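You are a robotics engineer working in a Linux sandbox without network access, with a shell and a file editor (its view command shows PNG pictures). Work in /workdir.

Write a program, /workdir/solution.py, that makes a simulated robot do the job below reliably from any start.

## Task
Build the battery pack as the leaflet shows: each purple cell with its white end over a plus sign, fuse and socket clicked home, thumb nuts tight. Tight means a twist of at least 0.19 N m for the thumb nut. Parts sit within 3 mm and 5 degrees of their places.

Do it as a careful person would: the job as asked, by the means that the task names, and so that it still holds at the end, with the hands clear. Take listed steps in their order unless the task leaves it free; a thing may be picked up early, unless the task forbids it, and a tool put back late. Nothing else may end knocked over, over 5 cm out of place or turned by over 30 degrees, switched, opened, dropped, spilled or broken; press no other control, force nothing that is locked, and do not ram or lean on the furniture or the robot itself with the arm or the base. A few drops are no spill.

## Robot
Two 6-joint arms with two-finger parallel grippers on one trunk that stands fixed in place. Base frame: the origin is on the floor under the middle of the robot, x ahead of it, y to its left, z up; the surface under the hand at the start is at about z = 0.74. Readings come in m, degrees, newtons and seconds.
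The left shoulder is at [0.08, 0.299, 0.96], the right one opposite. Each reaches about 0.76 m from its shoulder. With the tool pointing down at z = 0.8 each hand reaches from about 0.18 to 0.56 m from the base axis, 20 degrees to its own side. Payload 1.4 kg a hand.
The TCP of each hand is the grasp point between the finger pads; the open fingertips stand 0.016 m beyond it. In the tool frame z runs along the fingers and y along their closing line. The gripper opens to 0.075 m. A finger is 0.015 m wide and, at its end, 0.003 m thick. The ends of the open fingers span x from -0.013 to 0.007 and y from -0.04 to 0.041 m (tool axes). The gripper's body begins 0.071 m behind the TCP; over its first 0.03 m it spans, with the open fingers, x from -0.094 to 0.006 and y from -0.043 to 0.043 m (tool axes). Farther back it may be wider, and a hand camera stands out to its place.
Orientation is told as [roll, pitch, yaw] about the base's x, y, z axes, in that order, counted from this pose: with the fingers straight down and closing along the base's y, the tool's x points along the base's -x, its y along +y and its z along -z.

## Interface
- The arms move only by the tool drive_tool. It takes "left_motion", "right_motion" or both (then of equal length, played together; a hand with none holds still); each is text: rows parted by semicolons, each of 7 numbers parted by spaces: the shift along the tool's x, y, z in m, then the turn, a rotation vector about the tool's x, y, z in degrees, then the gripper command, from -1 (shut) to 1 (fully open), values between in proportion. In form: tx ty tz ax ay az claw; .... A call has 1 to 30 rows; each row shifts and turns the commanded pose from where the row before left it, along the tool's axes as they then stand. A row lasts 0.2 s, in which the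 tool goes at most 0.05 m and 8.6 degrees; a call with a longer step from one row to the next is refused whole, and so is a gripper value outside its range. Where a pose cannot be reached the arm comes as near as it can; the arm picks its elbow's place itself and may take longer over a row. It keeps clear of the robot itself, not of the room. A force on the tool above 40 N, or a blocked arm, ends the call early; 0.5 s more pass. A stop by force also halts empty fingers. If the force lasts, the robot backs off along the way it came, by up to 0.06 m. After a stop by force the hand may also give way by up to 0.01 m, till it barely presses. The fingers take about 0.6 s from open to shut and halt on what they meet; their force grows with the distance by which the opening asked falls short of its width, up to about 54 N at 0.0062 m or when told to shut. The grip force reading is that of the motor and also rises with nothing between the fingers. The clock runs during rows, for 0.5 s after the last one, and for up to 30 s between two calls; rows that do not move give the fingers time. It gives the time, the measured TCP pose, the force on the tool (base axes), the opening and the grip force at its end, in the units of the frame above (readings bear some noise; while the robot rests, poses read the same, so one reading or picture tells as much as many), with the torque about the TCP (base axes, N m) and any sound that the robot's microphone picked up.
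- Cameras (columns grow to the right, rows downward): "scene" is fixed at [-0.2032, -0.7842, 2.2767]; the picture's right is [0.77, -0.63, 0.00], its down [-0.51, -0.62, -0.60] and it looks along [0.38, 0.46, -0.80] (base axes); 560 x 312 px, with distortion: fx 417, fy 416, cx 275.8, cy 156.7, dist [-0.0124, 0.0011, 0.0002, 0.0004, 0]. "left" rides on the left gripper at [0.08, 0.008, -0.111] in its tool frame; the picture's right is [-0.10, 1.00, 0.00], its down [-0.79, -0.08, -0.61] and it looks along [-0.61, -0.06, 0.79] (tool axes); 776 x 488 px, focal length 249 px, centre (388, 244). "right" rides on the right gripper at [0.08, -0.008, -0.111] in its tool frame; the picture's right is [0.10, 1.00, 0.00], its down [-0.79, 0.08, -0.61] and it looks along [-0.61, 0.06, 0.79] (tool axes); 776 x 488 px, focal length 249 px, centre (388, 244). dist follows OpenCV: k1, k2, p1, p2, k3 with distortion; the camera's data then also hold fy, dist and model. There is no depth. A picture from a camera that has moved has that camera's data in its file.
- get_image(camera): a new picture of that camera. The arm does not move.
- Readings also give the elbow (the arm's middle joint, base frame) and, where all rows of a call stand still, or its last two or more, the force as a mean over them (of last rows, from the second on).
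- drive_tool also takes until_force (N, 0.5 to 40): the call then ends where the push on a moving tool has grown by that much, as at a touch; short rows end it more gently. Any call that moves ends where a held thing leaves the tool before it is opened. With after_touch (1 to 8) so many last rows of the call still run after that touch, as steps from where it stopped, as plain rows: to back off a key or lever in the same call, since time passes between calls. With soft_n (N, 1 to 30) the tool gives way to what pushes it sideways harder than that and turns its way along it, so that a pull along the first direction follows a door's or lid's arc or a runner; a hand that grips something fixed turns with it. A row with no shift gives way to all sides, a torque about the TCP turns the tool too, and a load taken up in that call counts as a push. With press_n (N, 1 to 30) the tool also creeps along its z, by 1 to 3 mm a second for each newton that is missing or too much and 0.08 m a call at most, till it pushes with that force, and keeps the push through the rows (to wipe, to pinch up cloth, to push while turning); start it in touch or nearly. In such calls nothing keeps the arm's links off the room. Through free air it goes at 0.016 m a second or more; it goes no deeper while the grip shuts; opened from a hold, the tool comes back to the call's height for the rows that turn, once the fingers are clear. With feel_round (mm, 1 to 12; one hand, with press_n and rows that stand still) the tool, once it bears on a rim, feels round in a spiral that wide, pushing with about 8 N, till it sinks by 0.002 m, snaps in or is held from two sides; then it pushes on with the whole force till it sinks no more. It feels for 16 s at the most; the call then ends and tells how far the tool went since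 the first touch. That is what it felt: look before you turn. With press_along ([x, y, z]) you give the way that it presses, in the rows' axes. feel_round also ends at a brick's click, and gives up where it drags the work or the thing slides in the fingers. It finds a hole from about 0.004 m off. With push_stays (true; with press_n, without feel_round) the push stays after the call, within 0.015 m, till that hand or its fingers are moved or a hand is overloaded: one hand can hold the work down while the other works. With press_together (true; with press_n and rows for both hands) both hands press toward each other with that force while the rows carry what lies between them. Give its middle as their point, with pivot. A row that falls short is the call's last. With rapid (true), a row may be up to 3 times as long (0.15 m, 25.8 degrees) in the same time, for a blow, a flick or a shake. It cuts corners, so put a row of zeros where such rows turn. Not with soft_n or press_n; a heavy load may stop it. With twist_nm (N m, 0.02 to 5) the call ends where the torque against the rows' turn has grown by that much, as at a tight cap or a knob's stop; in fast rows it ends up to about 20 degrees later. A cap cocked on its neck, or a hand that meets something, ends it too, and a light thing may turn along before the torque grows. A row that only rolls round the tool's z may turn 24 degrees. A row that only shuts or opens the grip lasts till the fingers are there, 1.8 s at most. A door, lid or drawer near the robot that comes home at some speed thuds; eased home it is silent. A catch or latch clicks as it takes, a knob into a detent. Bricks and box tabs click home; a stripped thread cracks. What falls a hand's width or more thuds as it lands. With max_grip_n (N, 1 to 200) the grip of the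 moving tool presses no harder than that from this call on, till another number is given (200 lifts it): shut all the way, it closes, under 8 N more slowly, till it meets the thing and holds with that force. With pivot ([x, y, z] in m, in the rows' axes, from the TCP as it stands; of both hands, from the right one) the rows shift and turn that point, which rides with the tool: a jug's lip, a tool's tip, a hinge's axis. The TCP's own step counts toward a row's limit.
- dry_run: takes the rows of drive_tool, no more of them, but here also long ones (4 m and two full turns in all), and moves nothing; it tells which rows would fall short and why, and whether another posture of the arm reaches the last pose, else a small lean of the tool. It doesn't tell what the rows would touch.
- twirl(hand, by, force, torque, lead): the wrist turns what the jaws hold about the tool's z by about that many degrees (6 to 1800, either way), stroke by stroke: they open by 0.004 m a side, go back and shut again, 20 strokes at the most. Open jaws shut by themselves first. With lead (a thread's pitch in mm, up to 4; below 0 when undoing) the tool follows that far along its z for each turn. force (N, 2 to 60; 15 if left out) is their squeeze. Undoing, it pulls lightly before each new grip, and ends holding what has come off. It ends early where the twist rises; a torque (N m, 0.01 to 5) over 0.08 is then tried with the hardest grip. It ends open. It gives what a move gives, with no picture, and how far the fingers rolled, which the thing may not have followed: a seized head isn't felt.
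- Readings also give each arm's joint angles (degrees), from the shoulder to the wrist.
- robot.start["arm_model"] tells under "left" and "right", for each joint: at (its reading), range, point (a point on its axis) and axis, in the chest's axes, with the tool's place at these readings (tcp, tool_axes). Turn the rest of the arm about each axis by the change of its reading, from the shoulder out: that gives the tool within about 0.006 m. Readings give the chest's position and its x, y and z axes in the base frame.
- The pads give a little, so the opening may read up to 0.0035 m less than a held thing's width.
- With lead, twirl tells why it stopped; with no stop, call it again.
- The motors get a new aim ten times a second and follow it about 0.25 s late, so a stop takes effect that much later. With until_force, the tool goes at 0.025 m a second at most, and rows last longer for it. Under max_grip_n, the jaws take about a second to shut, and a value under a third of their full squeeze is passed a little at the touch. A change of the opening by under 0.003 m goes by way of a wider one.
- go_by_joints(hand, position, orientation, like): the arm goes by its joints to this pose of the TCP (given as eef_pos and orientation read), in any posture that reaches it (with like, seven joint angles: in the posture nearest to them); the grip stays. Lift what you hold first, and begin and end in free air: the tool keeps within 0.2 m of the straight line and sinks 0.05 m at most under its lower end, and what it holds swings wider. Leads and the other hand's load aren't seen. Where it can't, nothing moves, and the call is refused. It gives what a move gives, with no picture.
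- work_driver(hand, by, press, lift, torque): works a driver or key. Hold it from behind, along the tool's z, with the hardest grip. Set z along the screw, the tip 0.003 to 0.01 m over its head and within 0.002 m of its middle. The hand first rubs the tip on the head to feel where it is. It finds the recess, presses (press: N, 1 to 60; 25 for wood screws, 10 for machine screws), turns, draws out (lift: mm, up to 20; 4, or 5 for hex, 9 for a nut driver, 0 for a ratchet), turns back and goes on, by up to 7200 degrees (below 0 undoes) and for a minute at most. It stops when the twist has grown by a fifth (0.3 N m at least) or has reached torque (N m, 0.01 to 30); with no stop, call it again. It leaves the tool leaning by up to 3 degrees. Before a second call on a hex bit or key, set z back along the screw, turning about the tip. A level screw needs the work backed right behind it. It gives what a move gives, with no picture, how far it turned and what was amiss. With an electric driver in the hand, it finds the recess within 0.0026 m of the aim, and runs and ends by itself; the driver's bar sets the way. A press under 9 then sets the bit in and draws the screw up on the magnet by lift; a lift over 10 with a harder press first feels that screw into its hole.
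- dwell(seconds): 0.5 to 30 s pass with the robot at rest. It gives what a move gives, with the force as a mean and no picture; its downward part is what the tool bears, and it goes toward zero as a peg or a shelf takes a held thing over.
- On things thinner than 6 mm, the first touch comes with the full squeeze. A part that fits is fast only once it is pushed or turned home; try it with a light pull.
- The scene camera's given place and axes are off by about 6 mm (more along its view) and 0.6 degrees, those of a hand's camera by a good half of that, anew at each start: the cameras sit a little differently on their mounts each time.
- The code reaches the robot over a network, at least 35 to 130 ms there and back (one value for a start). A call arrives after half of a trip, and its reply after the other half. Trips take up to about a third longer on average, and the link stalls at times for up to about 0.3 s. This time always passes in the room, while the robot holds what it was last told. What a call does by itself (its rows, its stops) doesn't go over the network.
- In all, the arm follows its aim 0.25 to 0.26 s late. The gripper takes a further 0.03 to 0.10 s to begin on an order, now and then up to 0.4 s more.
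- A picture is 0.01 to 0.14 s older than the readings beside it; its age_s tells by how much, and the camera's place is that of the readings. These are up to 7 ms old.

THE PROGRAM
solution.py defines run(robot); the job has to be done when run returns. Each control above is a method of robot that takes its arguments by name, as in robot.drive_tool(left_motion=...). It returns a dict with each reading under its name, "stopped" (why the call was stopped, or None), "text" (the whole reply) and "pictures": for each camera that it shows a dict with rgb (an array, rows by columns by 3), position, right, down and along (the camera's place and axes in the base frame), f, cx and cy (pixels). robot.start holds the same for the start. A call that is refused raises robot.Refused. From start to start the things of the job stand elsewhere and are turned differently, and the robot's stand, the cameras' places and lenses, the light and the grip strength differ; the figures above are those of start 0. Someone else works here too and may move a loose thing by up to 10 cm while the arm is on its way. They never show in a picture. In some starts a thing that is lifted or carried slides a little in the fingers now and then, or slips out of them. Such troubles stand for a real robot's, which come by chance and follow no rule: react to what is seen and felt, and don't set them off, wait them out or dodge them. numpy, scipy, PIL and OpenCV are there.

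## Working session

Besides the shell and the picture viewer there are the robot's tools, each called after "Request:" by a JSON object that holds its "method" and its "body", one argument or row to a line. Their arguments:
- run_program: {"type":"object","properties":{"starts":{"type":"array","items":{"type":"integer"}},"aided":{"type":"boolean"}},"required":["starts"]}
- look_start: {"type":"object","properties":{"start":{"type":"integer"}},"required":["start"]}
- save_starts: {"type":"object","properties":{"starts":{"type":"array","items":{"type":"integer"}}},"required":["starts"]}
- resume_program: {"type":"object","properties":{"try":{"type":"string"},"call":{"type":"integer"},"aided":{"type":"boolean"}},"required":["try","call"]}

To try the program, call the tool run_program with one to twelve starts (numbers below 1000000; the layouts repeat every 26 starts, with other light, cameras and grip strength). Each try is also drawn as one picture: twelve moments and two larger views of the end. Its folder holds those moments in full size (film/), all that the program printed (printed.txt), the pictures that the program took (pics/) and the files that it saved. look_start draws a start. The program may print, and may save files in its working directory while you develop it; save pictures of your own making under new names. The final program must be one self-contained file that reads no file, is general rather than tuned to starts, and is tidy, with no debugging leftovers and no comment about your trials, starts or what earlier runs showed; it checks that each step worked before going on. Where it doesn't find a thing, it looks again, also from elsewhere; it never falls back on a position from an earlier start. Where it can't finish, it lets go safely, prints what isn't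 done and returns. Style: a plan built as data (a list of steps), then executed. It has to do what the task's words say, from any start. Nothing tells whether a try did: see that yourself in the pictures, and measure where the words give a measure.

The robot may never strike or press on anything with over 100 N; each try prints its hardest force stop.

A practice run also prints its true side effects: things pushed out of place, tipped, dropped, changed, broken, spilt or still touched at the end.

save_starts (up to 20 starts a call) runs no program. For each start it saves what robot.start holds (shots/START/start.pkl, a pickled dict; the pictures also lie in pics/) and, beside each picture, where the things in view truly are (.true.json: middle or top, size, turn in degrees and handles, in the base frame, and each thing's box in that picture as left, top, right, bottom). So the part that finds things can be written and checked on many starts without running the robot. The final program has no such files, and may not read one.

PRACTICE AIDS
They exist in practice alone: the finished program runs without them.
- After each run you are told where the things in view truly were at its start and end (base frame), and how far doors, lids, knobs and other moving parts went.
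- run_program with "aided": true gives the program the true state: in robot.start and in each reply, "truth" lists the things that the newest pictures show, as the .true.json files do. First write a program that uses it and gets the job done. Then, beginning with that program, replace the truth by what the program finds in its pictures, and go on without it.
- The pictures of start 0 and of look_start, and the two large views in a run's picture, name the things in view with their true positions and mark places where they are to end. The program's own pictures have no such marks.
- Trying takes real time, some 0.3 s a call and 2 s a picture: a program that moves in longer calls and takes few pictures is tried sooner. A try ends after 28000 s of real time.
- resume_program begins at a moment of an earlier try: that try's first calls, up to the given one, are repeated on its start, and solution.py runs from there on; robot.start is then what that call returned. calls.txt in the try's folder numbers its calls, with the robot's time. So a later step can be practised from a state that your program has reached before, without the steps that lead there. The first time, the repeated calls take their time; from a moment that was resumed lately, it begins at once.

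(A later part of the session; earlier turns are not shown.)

```bash
cd /workdir/dev; cat src/i_survey.py src/b_arm.py; sed -n 1,200p src/e_parts.py
```

```text
from h_find import *  # dev

# ---------------------------------------------------------------- looking round

# Rows of places for the first look round: x, and how far the hand tips forward.
NEAR_ROWS = ((250, -8), (370, 0))
FAR_ROWS = ((470, 15), (520, 30))
WORK_DEPTH = 300.0
SWEEP_YS = {"left": (410, 200, 0), "right": (-500, -290, -90)}
INVENTORY = ({MAT: 1, TRAY: 1}, {BAR: 1, LID: 1},
             {RED_PLATE: 1, BLUE_PLATE: 1, CELL: 8, FUSE: 1, NUT: 4, SOCKET: 1, BOARD: 1})
JOINT_WEIGHTS = np.array([2, 1.5, 1, 1, 1, 0.7])


def spot_housing(views, hint=None):
    """The view that shows the housing best, and the fit to it."""
    matches = [(*match, view) for view in views for match in
               Overhead([view], (300, -420), (720, 320)).search(HOUSING_PATTERN, np.arange(-20, 21, 2), 1, 0)]
    matches = [match[1:] for match in sorted(matches, key=lambda match: -match[0])[:3]]
    matches += [] if hint is None else [(hint, view) for view in best_views(views, hint[:3, 3], 2)]
    fits = [(view, fit_housing(view, at, 0.75)) for at, view in matches]
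    note("   spot", [(round(f.share, 2), f.count, f.pose[:3, 3].round()) for v, f in fits])  # dev
    fits = [(view, fit) for view, fit in fits if fit.share > 0.5 and fit.support > 150]
    return max(fits, key=lambda pair: pair[1].share * pair[1].support, default=None)


class Lookout:
    """Moves the arms about with empty hands, and keeps the scene true to what their cameras show."""

    def __init__(self, robot):
        self.arms = [Arm(robot, side) for side in ("left", "right")]
        self.scene, self.housing, self.working, self.area, self.farthest = Scene(), None, None, None, np.inf

    def go(self, arm, joints, opening=FULL_GAP, points=None, skip=()):
        """Takes an arm to a joint pose, once the other arm is out of its way. The points are those that need room."""
        if self.working not in (None, arm):
            self.park()
        self.working = arm
        points = hand_points(opening) if points is None else points
        if arm.astray:
            arm.get_bearings()
        if opening > arm.opening + 5 and self.scene.clearance(arm.tool, points, skip)[0] < 8:
            arm.follow(self.scene.raised(arm, arm.goal, arm.tool[2, 3] + 40))
        arm.opening = opening
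        if not arm.follow(self.scene.way(arm, joints, points, skip), 36):
            raise Trouble("the %s arm was stopped on its way: %s" % (arm.side, arm.stopped))

    def park(self):
        arm = self.working
        if arm:
            self.go(arm, arm.joints_for(tool_pose((230, 470 * arm.sign, 230), 40 * arm.sign)))
            self.working = None

    def sweep(self, arm, rows, aside=0.0, ys=None):
        """Pictures from rows of places high above the bench; each is drawn back till it is in reach."""
        views = []
        for k, y in enumerate(np.add(ys or SWEEP_YS[arm.side], aside)):
            for x, forward in rows[::(-1) ** k]:
                yaw = 0.4 * heading((x, y) - arm.model.foot[:2])
                tools = np.array([tool_pose((min(x, self.farthest) - back, y, 190), yaw, forward)
                                  for back in range(0, 200, 10)])
                joints = arm.joints_for(tools)
                easy = (arm.model.slack(joints) > 6) & (self.scene.clearance(tools, hand_points(FULL_GAP)) > 0)
                if easy.any():
                    self.go(arm, joints[easy.argmax()], (75, 50, 25, 8)[len(views) % 4], hand_points(FULL_GAP))
                    views.append(arm.look())
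        return views

    def first_look(self, arm):
        """An arm's first pictures, and how well they tell its camera's seat."""
        views = self.sweep(arm, NEAR_ROWS)
        arm.balance, information = colour_balance(views), measure_mount(arm, views)
        for view in views:
            arm.situate(view)
        glimpse = Scene()
        glimpse.chart(views, 0)
        self.farthest = glimpse.corner[0] + WORK_DEPTH
        return views + self.sweep(arm, FAR_ROWS), information

    def first_sightings(self, views):
        """Each arm's best sight of the housing. One that has none looks again, where the other has seen it."""
        sightings = {arm: spot_housing([view for view in views if view.arm is arm]) for arm in self.arms}
        for aside, arm in itertools.product((0, -70, 70), self.arms[::-1]):
            if not sightings[arm]:
                hint = next((sighting[1].pose for sighting in sightings.values() if sighting), None)
                if hint is None:
                    more = self.sweep(arm, FAR_ROWS, aside or 35)
                else:
                    x, y = hint[:2, 3]
                    more = self.sweep(arm, ((x - 70, 0), (x - 15, 10)), aside, (y + 70 * arm.sign, y))
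                sightings[arm] = spot_housing(more, hint)
                views += more
        if not all(sightings.values()):
            raise Trouble("the housing was not found")
        return list(sightings.values())

    def circle_housing(self, arm, seen):
        """Pictures of the housing from postures as unlike as can be, to each other and to those seen from."""
        options = np.vstack([self.scene.viewpoints(arm, apply(self.housing.pose, (0, y, 15)),
                                                   [(40, 0, 70), (45, 0, 130), (50, 0, 200)])[0] for y in (-90, 0, 90)])
        chosen, views = [], []
        for _ in range(9):
            apart = np.linalg.norm((options[:, None] - (seen + chosen)) * JOINT_WEIGHTS, axis=2).min(1)
            chosen.append(options[apart.argmax()])
        while chosen:
            self.go(arm, chosen.pop(np.abs(chosen - arm.joints).sum(1).argmin()))
            views.append(arm.look())
        return views

    def survey(self):
        """Calibrates the arms and finds all things. Gives the side of the plus sign in each of the cells' places."""
        views, mounts = zip(*map(self.first_look, self.arms))
        views = sum(views, [])
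        sightings = self.first_sightings(views)
        first = sightings[0][1].pose
        calibration = Calibration(self.arms, dict(zip(self.arms, mounts)),
                                  shift(*first[:2, 3], JIG_LIFT) @ turn(Z, heading(first[:3, 0])))
        for view, fit in sightings:
            calibration.add(view, fit)
        calibration.take(views)
        self.housing = Thing(CASE, calibration.housing)
        self.scene.things.append(self.housing)
        self.scene.chart(views, TALLEST_PART)
        self.area = (self.scene.corner[0] - 40, WHOLE_BENCH[0][1]), (self.housing.place[0] + 190, self.scene.corner[1] + 40)
        for arm in self.arms[::-1]:
            views += self.circle_housing(arm, [view.joints for view in views if view.arm is arm])
        calibration.take(views)
        self.housing.pose = calibration.housing
        log("H", self.housing.place, heading(self.housing.pose[:3, 0]), [(len(calibration.sightings[a]), np.sqrt((calibration.misses(a) ** 2).mean()).round(2), round(a.sharpness, 2)) for a in self.arms])  # dev
        overhead = Overhead(views, *self.area)
        for wanted in INVENTORY * 2:
            find(self.scene, overhead, wanted)
        self.scene.things += [Thing(RACK, thing.pose) for thing in self.scene.things
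                              if thing.kind in (RED_PLATE, BLUE_PLATE) and thing.place[2] > 18]
        self.scene.chart(views, 0)
        log("found", len(self.scene.things), " ".join("%s%.2f" % (t.kind.name[:3], t.score) for t in self.scene.things))  # dev
        self.views = views  # dev
        dark = overhead.share((BLACK, DARK), 12)
        marks = apply(self.housing.pose, grid((22, 26, -22, -26), CELL_YS, 0)).reshape(2, 2, -1, 3)
        log("marks", dark[overhead.cells(marks)].mean(1).round(2).tolist())  # dev
        return np.where(np.subtract(*dark[overhead.cells(marks)].mean(1)) > 0, 1, -1)
from a_geom import *  # dev

# ---------------------------------------------------------------- kinematics
# Joints, in degrees: swing, shoulder, elbow, wrist pitch, wrist side, roll.

JOINT_LOW = np.array([-110.0, -70, 11, -68, -80, -114])
JOINT_HIGH = np.array([110.0, 110, 155, 98, 80, 114])
INWARD_SWING = 68.0
JOINT_AXES = (Z, Y, Y, Y, X, Z)
LINK_MASSES = ((1, 0.8, (0, 0, 132)), (2, 1.0, (0, 0, 126)), (3, 0.8, (0, 0, 37)), (5, 0.7, (4, 0, 67)))
OFFSET_SPREAD = np.array([1.0, 1.5, 1.5, 2, 2, 4])
USUAL_GIVE = np.array([0, 0.05, 0.1, 0.7, 0.7, 0])
GIVE_SPREAD = np.array([0.01, 0.06, 0.15, 0.4, 0.4, 0.3])
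POINTING_DOWN = turn(Y, 180)


def tool_pose(place, yaw=0.0, forward=0.0, roll=0.0):
    """A tool pose: fingers down, then rolled, tipped forward and turned about the vertical."""
    return shift(*place) @ turn(Z, yaw) @ turn(Y, -forward) @ turn(X, roll) @ POINTING_DOWN


class Kinematics:
    def __init__(self, start, side):
        model = start["arm_model"][side]
        points = np.array(model["point"]) * 1000
        foot, shoulder, _, elbow, wrist, cross, roll = points
        roll_axis = unit(np.array(model["axis"][6]))
        centre = roll + roll_axis * ((cross - roll) @ roll_axis)
        self.foot = np.r_[foot[:2], shoulder[2] - BENCH_Z] + np.array(start["chest position"]) * 1000
        self.lengths = np.linalg.norm([(shoulder - foot) * [1, 1, 0], elbow - shoulder,
                                       wrist - elbow, centre - wrist], axis=1)
        self.tool_offset = np.array(model["tool_axes"]) @ (np.array(model["tcp"]) * 1000 - centre)
        self.links = [shift(*self.foot), shift(x=self.lengths[0]),
                      *(shift(z=length) for length in self.lengths[1:]), np.eye(4)]
        self.low, self.high = JOINT_LOW.copy(), JOINT_HIGH.copy()
        (self.low if side == "left" else self.high)[0] = -np.sign(self.foot[1]) * INWARD_SWING

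    def frames(self, joints):
        frames, frame = [], np.eye(4)
        for i, (link, axis) in enumerate(zip(self.links, JOINT_AXES)):
            frame = frame @ link @ turn(axis, joints[..., i])
            frames.append(frame)
        return frames

    def forward(self, joints):
        return self.frames(joints)[-1] @ shift(*self.tool_offset)

    def weight_torques(self, joints):
        frames = self.frames(joints)
        torques = np.zeros(joints.shape)
        for link, mass, middle in LINK_MASSES:
            place = frames[link] @ np.r_[middle, 1.0]
            for i in range(1, link + 1):
                lever, axis = place - frames[i][..., 3], frames[i][..., :3, :3] @ JOINT_AXES[i]
                torques[..., i] += mass * 0.00981 * (lever[..., 0] * axis[..., 1] - lever[..., 1] * axis[..., 0])
        return torques

    def inverse(self, tools):
        """The joints for tool poses. Out of reach, the elbow comes out below zero."""
        offset, upper, fore, link = self.lengths
        axes = tools[..., :3, :3]
        centre = tools[..., :3, 3] - axes @ self.tool_offset - self.foot
        swing = np.arctan2(centre[..., 1], centre[..., 0])
        cos, sin = np.cos(swing)[..., None], np.sin(swing)[..., None]
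        radial = cos * axes[..., 0, :] + sin * axes[..., 1, :]
        lateral = cos * axes[..., 1, :] - sin * axes[..., 0, :]
        pitch = np.arctan2(radial[..., 2], axes[..., 2, 2]) % (2 * np.pi)
        side = -np.arcsin(np.clip(lateral[..., 2], -1, 1))
        roll = np.arctan2(lateral[..., 0], lateral[..., 1])
        out = np.hypot(centre[..., 0], centre[..., 1]) - offset - link * np.sin(pitch)
        up = centre[..., 2] - link * np.cos(pitch)
        stretch = (out ** 2 + up ** 2 - upper ** 2 - fore ** 2) / (2 * upper * fore)
        elbow = np.arccos(np.clip(stretch, -1, 1))
        shoulder = np.arctan2(out, up) - np.arctan2(fore * np.sin(elbow), upper + fore * np.cos(elbow))
        wrist = pitch - shoulder - elbow
        elbow = elbow - np.maximum(stretch - 1, 0)
        return np.degrees(np.stack([swing, shoulder, elbow, wrist, side, roll], -1))

    def slack(self, joints):
        """Degrees left to the nearest joint limit; below zero beyond it."""
        return np.minimum(joints - self.low, self.high - joints).min(-1)

    def clip(self, joints):
        """The nearest joints within their limits. An elbow that has to bend more leaves the arm pointing as it did."""
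        bend = np.maximum(self.low[2] - np.maximum(joints[..., 2:3], 0), 0)
        return np.clip(joints - bend * (0, 0.5, 0, 0.5, 0, 0), self.low, self.high)
from c_vision import *  # dev

# ---------------------------------------------------------------- the housing
# Its frame: the origin under the middle of its jig, x toward the blue wall, y toward the cell bay.

JIG_LIFT = 2.0
FLOOR = 7.6
CELL_YS = 118.2 - 22.22 * np.arange(8)
PLUS_SIDES = (1, 1, -1, -1, 1, 1, -1, -1)
STUDS = grid((27.25, -27.25), (144.1, -144.1))


def housing_shape():
    solids = [box((-58.4, 58.4), (-176.2, 176.2), (0, 3), "base", 6),
              box((-40, 40), (-131, 130.9), (3, FLOOR), "floor", 0),
              box((-42.9, 42.9), (139.1, 157.2), (3, 41.4), "plastic", 3),
              box((-42.9, 42.9), (-157.2, -131), (3, 41.4), "plastic", 3),
              box((-42.9, 42.9), (130.9, 139.1), (3, 26.5), "plastic"),
              box((-40, 40), (-54.7, -50), (FLOOR, 26.5), "plastic"),
              box((-40, 40), (-58.3, -54.7), (FLOOR, 34.8), "plastic"),
              box((0, 4.9), (-124.8, -64.6), (FLOOR, 19.5), "plastic"),
              box((-36.4, -8), (-80, -74.7), (FLOOR, 20.3), "ink", 2),
              box((-36.4, -8), (-74.5, -69.2), (FLOOR, 20.3), "ink", 2),
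              box((-40, -19.6), (-91.4, -89.2), (FLOOR, 23.8), "plastic", 2),
              box((-40, -19.6), (-118.3, -116.1), (FLOOR, 23.8), "plastic", 2),
              box((-21.8, -19.6), (-118.3, -89.2), (FLOOR, 23.8), "plastic", 2)]
    for s, paint in ((1, "blue"), (-1, "red")):
        solids += [box((s * 40.9, s * 42.9), (-131, 130.9), (3, 29.7), "plastic", 5),
                   box((s * 39.8, s * 41), (-131, 130.9), (3, 28.2), "plastic", 0),
                   box((s * 40.9, s * 43), (-50, 130.9), (26.9, 29.8), paint, 5),
                   box((s * 39.7, s * 39.8), (-50, 130.9), (20.6, 28), paint, 5),
                   box((s * 10.8, s * 42.9), (130.9, 139.1), (26.5, 41.5), "plastic", 3),
                   box((s * 10.8, s * 40), (-54.7, -50), (26.5, 34.7), "plastic", 3),
                   box((-50, 50), (s * 158, s * 169.5), (3, 15.1), "ink")]
        solids += [box((s * 43.5, s * 55), (t * 133.7, t * 158), (3, 15.1), "ink") for t in (1, -1)]
    solids += [rod(2, stud, 2.95, (41.4, 59), "steel", 2) for stud in STUDS]
    for y in (-68.3, -120.6):
        solids += [rod(2, (31, y), 4.8, (FLOOR, 19.5), "plastic", 2), rod(2, (31, y), 1.8, (19.5, 27), "plastic", 0)]
    solids += [box((-32.4, 32.4), (y - 1.2, y + 1.2), (FLOOR, 17.4), "plastic", 5)
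               for y in np.r_[CELL_YS + 11.11, CELL_YS[-1] - 11.11]]
    for y, s in zip(CELL_YS, PLUS_SIDES):
        solids += [box((s * 4.2, s * 31), (y - 7.9, y + 7.9), (FLOOR, FLOOR + 0.1), "ink", 3),
                   box((s * 8.4, s * 18.9), (y - 1.2, y + 1.2), (FLOOR, FLOOR + 0.15), "white", 2.5),
                   box((s * 12.4, s * 14.8), (y - 5.3, y + 5.3), (FLOOR, FLOOR + 0.2), "white", 2.5)]
    return Shape(solids)


HOUSING = housing_shape()
HOUSING_PATTERN = (
    (2, (RED,), 30, grid(-42, np.arange(-46, 128, 8))),
    (-1, (RED,), 30, grid((-42, -54, -30), np.arange(-130, -55, 10))),
    (1, (GREY, PALE), 41, grid((-36, -12, 12, 36), (-150, -137, 143, 152))),
    (1, (BLACK, DARK), 14, np.vstack([grid(np.arange(-45, 46, 15), (-164, 164)), grid(-50, (-150, -140, 140, 150))])),
    (1, (BLACK, DARK), 8, np.array([(s * x, y) for y, s in zip(CELL_YS, PLUS_SIDES) for x in (22, 27)])),
    (-1, (BENCH,), 20, grid((-30, 0, 25), np.arange(-150, 151, 30))))


# ---------------------------------------------------------------- the parts
# Each has its origin in its middle, and its axes as they are when it sits in the housing.

UPRIGHT = np.eye(4)
HALF_TURNS = (UPRIGHT, turn(Z, 180))
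# Where fingers can take a thing: their closing axis, the width held, and how far the tips pass one of the points.
Hold = collections.namedtuple("Hold", "axis width depth points cost", defaults=[0.0])


class Kind:
    """A kind of thing.

    rests: the ways it can lie on the bench. twins: the turns that leave it the same.
    likenesses: the turns that leave it looking much the same. unseen: solids that pictures don't show well."""

    def __init__(self, name, solids, rests=(UPRIGHT,), twins=(UPRIGHT,), likenesses=(UPRIGHT,),
                 holds=(), unseen=(), spin=None):
        self.name, self.shape, self.body = name, Shape(solids), Shape(solids + list(unseen))
        self.rests = [shift(z=-apply(rest, self.body.corners)[:, 2].min()) @ rest for rest in rests]
        self.twins, self.likenesses, self.holds, self.spin = np.array(twins), likenesses, [Hold(*h) for h in holds], spin
        self.tint = PAINTS[solids[0].paint][1][0]
        self.size = np.ptp(self.body.corners, axis=0)

    def skin(self):
        """Points on the surface, with a fourth column for the room that they need."""
        points = np.vstack([self.body.corners, self.body.points[::2]])
        points = points[np.unique(np.round(points / 3), axis=0, return_index=True)[1]]
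        return np.c_[points, np.zeros(len(points))]

    def pattern(self, rest):
        """What the overhead maps show of it, and around it, when it lies that way."""
        corners = apply(rest, self.shape.corners)
        low, high = corners.min(0), corners.max(0)
        step = 2.0 if self.size.max() < 100 else 4.0
        spots = grid(*[np.arange(a - 12.3, b + 12, step) for a, b in zip(low[:2], high[:2])])
        eye = inv(rest) @ shift(z=2000)
        reach, solid, _ = self.shape.cast(eye[:3, 3], np.c_[spots, np.full(len(spots), -2000)] @ eye[:3, :3].T)
        on, paints = np.isfinite(reach), self.shape.paints[solid]

        def entry(weight, tints, chosen, height):
            points = np.random.default_rng(0).permutation(spots[chosen])[:30]
            return weight, tints, 6 * round(height / 6 + 0.3), points

        entries = []
        for paint in dict.fromkeys(self.shape.paints):
            chosen = on & (paints == paint)
            if not entries and chosen.sum() < 4:
                entries.append(entry(1, (self.tint,), on, high[2] / 2))
            elif chosen.sum() >= 4 and PAINTS[paint][1][0] != UNSEEN:
                height = np.median(2000 * (1 - reach[chosen]))
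                entries.append(entry(0.4 if entries else 1, PAINTS[paint][1][:1], chosen, height))
        apart = cKDTree(spots[on]).query(spots)[0]
        around = (apart > 4) & (apart < 11)
        ground = tuple({BENCH, PALE, BLACK} - {self.tint})
        return entries + [entry(-0.5, (self.tint,), around, entries[0][2] - 2), entry(0.4, ground, around, 0)]


def plate(paint, tabs, strips):
    solids = [box((-2.6, 2.6), (-89.6, 89.6), (-16, 16), paint)]
    solids += [box((-2.7, 2.7), (y - 4.2, y + 4.2), (0, 16.1), "steel", 3) for y in tabs]
    solids += [box((-2.75, 2.75), strip, (-13, 0.5), "steel") for strip in strips]
    return Kind(paint + " plate", solids, rests=(UPRIGHT, turn(Y, 90)), twins=HALF_TURNS,
                holds=[(X, 5.2, 5, grid(0, np.arange(-78, 79, 26), 11.5)),
                       (Z, 32, 1.5, grid((-0.5, 0.5), np.arange(-60, 61, 30), 0))])


BLUE_PLATE = plate("blue", (-44.4, 44.4), ((-86, -2.8), (2.8, 86)))
RED_PLATE = plate("red", (-66.7, 0, 66.7), ((-86.2, -47.3), (-41.7, 41.7), (47.3, 86.2)))
CELL = Kind(
    "cell",
    [rod(0, (0, 0), 9.12, (-32.6, 20), "purple"), rod(0, (0, 0), 9.12, (20, 32.6), "white"),
     rod(0, (0, 0), 6.6, (-32.6, -32.7), "slate")],
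    rests=(UPRIGHT, turn(Y, -90), turn(Y, 90)), twins=turn(X, np.arange(-32, 33, 8)), likenesses=HALF_TURNS, spin=X,
    holds=[(Y, 18.4, 3.8, grid((0, -9, 9, -18, 18, -26, 26), 0, 0)), (X, 65.3, 4, grid(0, 0, 0), 1.5)])
BAR = Kind(
    "bar", [box((-10, 10), (-96.3, 96.3), (-6.9, 6.9), "slate")],
    rests=(UPRIGHT, turn(Y, 90)), twins=(*HALF_TURNS, turn(X, 180), turn(Y, 180)),
    holds=[(X, 20, 5, grid(0, np.arange(-72, 73, 24), (-1.5, 1.5))),
           (Z, 14, 4, grid((-3, 3), np.arange(-48, 49, 24), 0))])
FUSE = Kind(
    "fuse",
    [box((-12.9, 12.9), (-4.2, 4.2), (-3.7, 14.8), "orange", 2),
     *(box((s * 3, s * 10.3), (-0.65, 0.65), (-14.8, -3.7), "steel", 2) for s in (1, -1))],
    rests=(turn(X, 90), turn(X, 180), turn(Y, 90)), twins=HALF_TURNS,
    likenesses=[shift(z=5.6) @ flip @ shift(z=-5.6) for flip in turn(Y, np.array([0, 90, 180, 270]))],
    holds=[(X, 26.2, 3.5, grid(0, (0, -1.5, 1.5), (5, 8))), (Y, 8.4, 4, grid(0, 0, (7, 10))),
           (Z, 30, 2, grid((-6.5, 6.5), 0, 0), 3.0)])
SOCKET = Kind(
    "socket",
    [box((-7.9, 7.9), (-11, 11), (-15.9, 15.9), "yellow", 2),
     hull([(*corner, z) for z in (15, 16) for corner in ((-6, 0), (4, 6), (4, -6))], "ink", ((3, 4), (4, 5), (5, 3)), 1),
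     *(rod(0, (y, -6.8), 2.5, (-8, -8.1), "ink") for y in (-3.8, 3.8))],
    rests=(UPRIGHT, turn(Y, 90), turn(X, 90)), likenesses=(*HALF_TURNS, turn(X, 180), turn(Y, 180)),
    holds=[(Y, 22.2, 4, grid(0, 0, (0, 7, 11))), (X, 16, 4, grid(0, 0, (0, 7, 11))), (Z, 31.8, 4, grid(0, 0, 0))])
BOARD = Kind(
    "board",
    [box((-19, 19), (-32, 32), (-10, -8.4), "green", 3), box((-10.5, 9.5), (-12, 12), (-8.4, 9.8), "steel", 2),
     *(rod(2, (13, y), 2.7, (-8.4, -8.3), "hole", 1.5) for y in (-26, 26)),
     *(box(x, y, (-8.4, -7), "ink", 2) for x, y in (
         ((-14, -4), (18, 28)), ((0, 4), (19, 25)), ((-14.7, -9), (-24, -18)), ((-5.7, 0), (-24, -18))))],
    likenesses=HALF_TURNS, holds=[(Y, 24, 4.5, grid(-0.5, 0, (1, 4))), (X, 20, 4.5, grid(-0.5, 0, (1, 4)))])
LID = Kind(
    "lid",
    [box((-7.1, 7.1), (-49.3, 49.3), (-2.2, 18.3), "ink", 3),
     *(box((-7, 7), (s * 49.3, s * 49.4), (-2.2, 16.8), "slate", 2) for s in (1, -1)),
     *(rod(2, stud, 7.1, (-6.5, -3), "white", 1.5) for stud in STUDS),
     *(rod(2, stud, 3.6, (-3, -2.9), "hole", 1.5) for stud in STUDS)],
    unseen=[box((-43.5, 43.5), (-157, 157), (-6.5, -3.2), "hole", 12),
            *(box((s * 40.5, s * 43.5), (-129, 129), (-18.5, -6.5), "hole", 12) for s in (1, -1))],
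    twins=HALF_TURNS, holds=[(X, 16.5, 5, grid(0, (0, -18, 18, -36, 36), 8))])
NUT = Kind(
    "nut",
    [rod(2, (0, 0), 12.4, (-2.2, 7.5), "brass", 2), rod(2, (0, 0), 6.5, (-7.5, -2.2), "brass", 2),
     rod(2, (0, 0), 3.1, (7.5, 7.6), "bore", 2), rod(2, (0, 0), 3.1, (-7.6, -7.5), "bore", 2)],
    rests=(UPRIGHT, turn(X, 180), turn(X, 90)), twins=turn(Z, np.arange(0, 360, 10)), spin=Z,
    likenesses=(UPRIGHT, turn(X, 180)),
    holds=[(Y, 25.5, 5, grid(0, 0, (3, 5))), (Y, 24, 5, grid((-4.5, 4.5), 0, (3, 6)))])
MAT = Kind(
    "mat",
    [box((-71, 71), (-99, 99), (0, 6), "ink", 6), box((23, 54), (-16.5, -5.5), (6, 19.5), "slate", 3),
     *(box((15, 60), (y - 3, y + 3), (6, 12.5), "slate", 3) for y in (42, 78))], likenesses=HALF_TURNS)
TRAY = Kind(
    "tray",
    [box((-81, 81), (-87.5, 87.5), (0, 4), "ink", 6),
     *(box((-78, 78), (y - 2.2, y + 2.2), (4, 7), "slate", 8) for y in (-72, -54, -30, -12, 12, 30, 54, 72))],
    likenesses=(UPRIGHT, turn(Z, 90)))
RACK = Kind("rack", [box((-22.5, 22.5), (-70, 70), (-21, -16), "base", 8),
                     *(box((s * 3.2, s * 6.5), (-65, 65), (-16, -7.5), "base", 8) for s in (1, -1))])
CASE = Kind("housing", HOUSING.solids)
```

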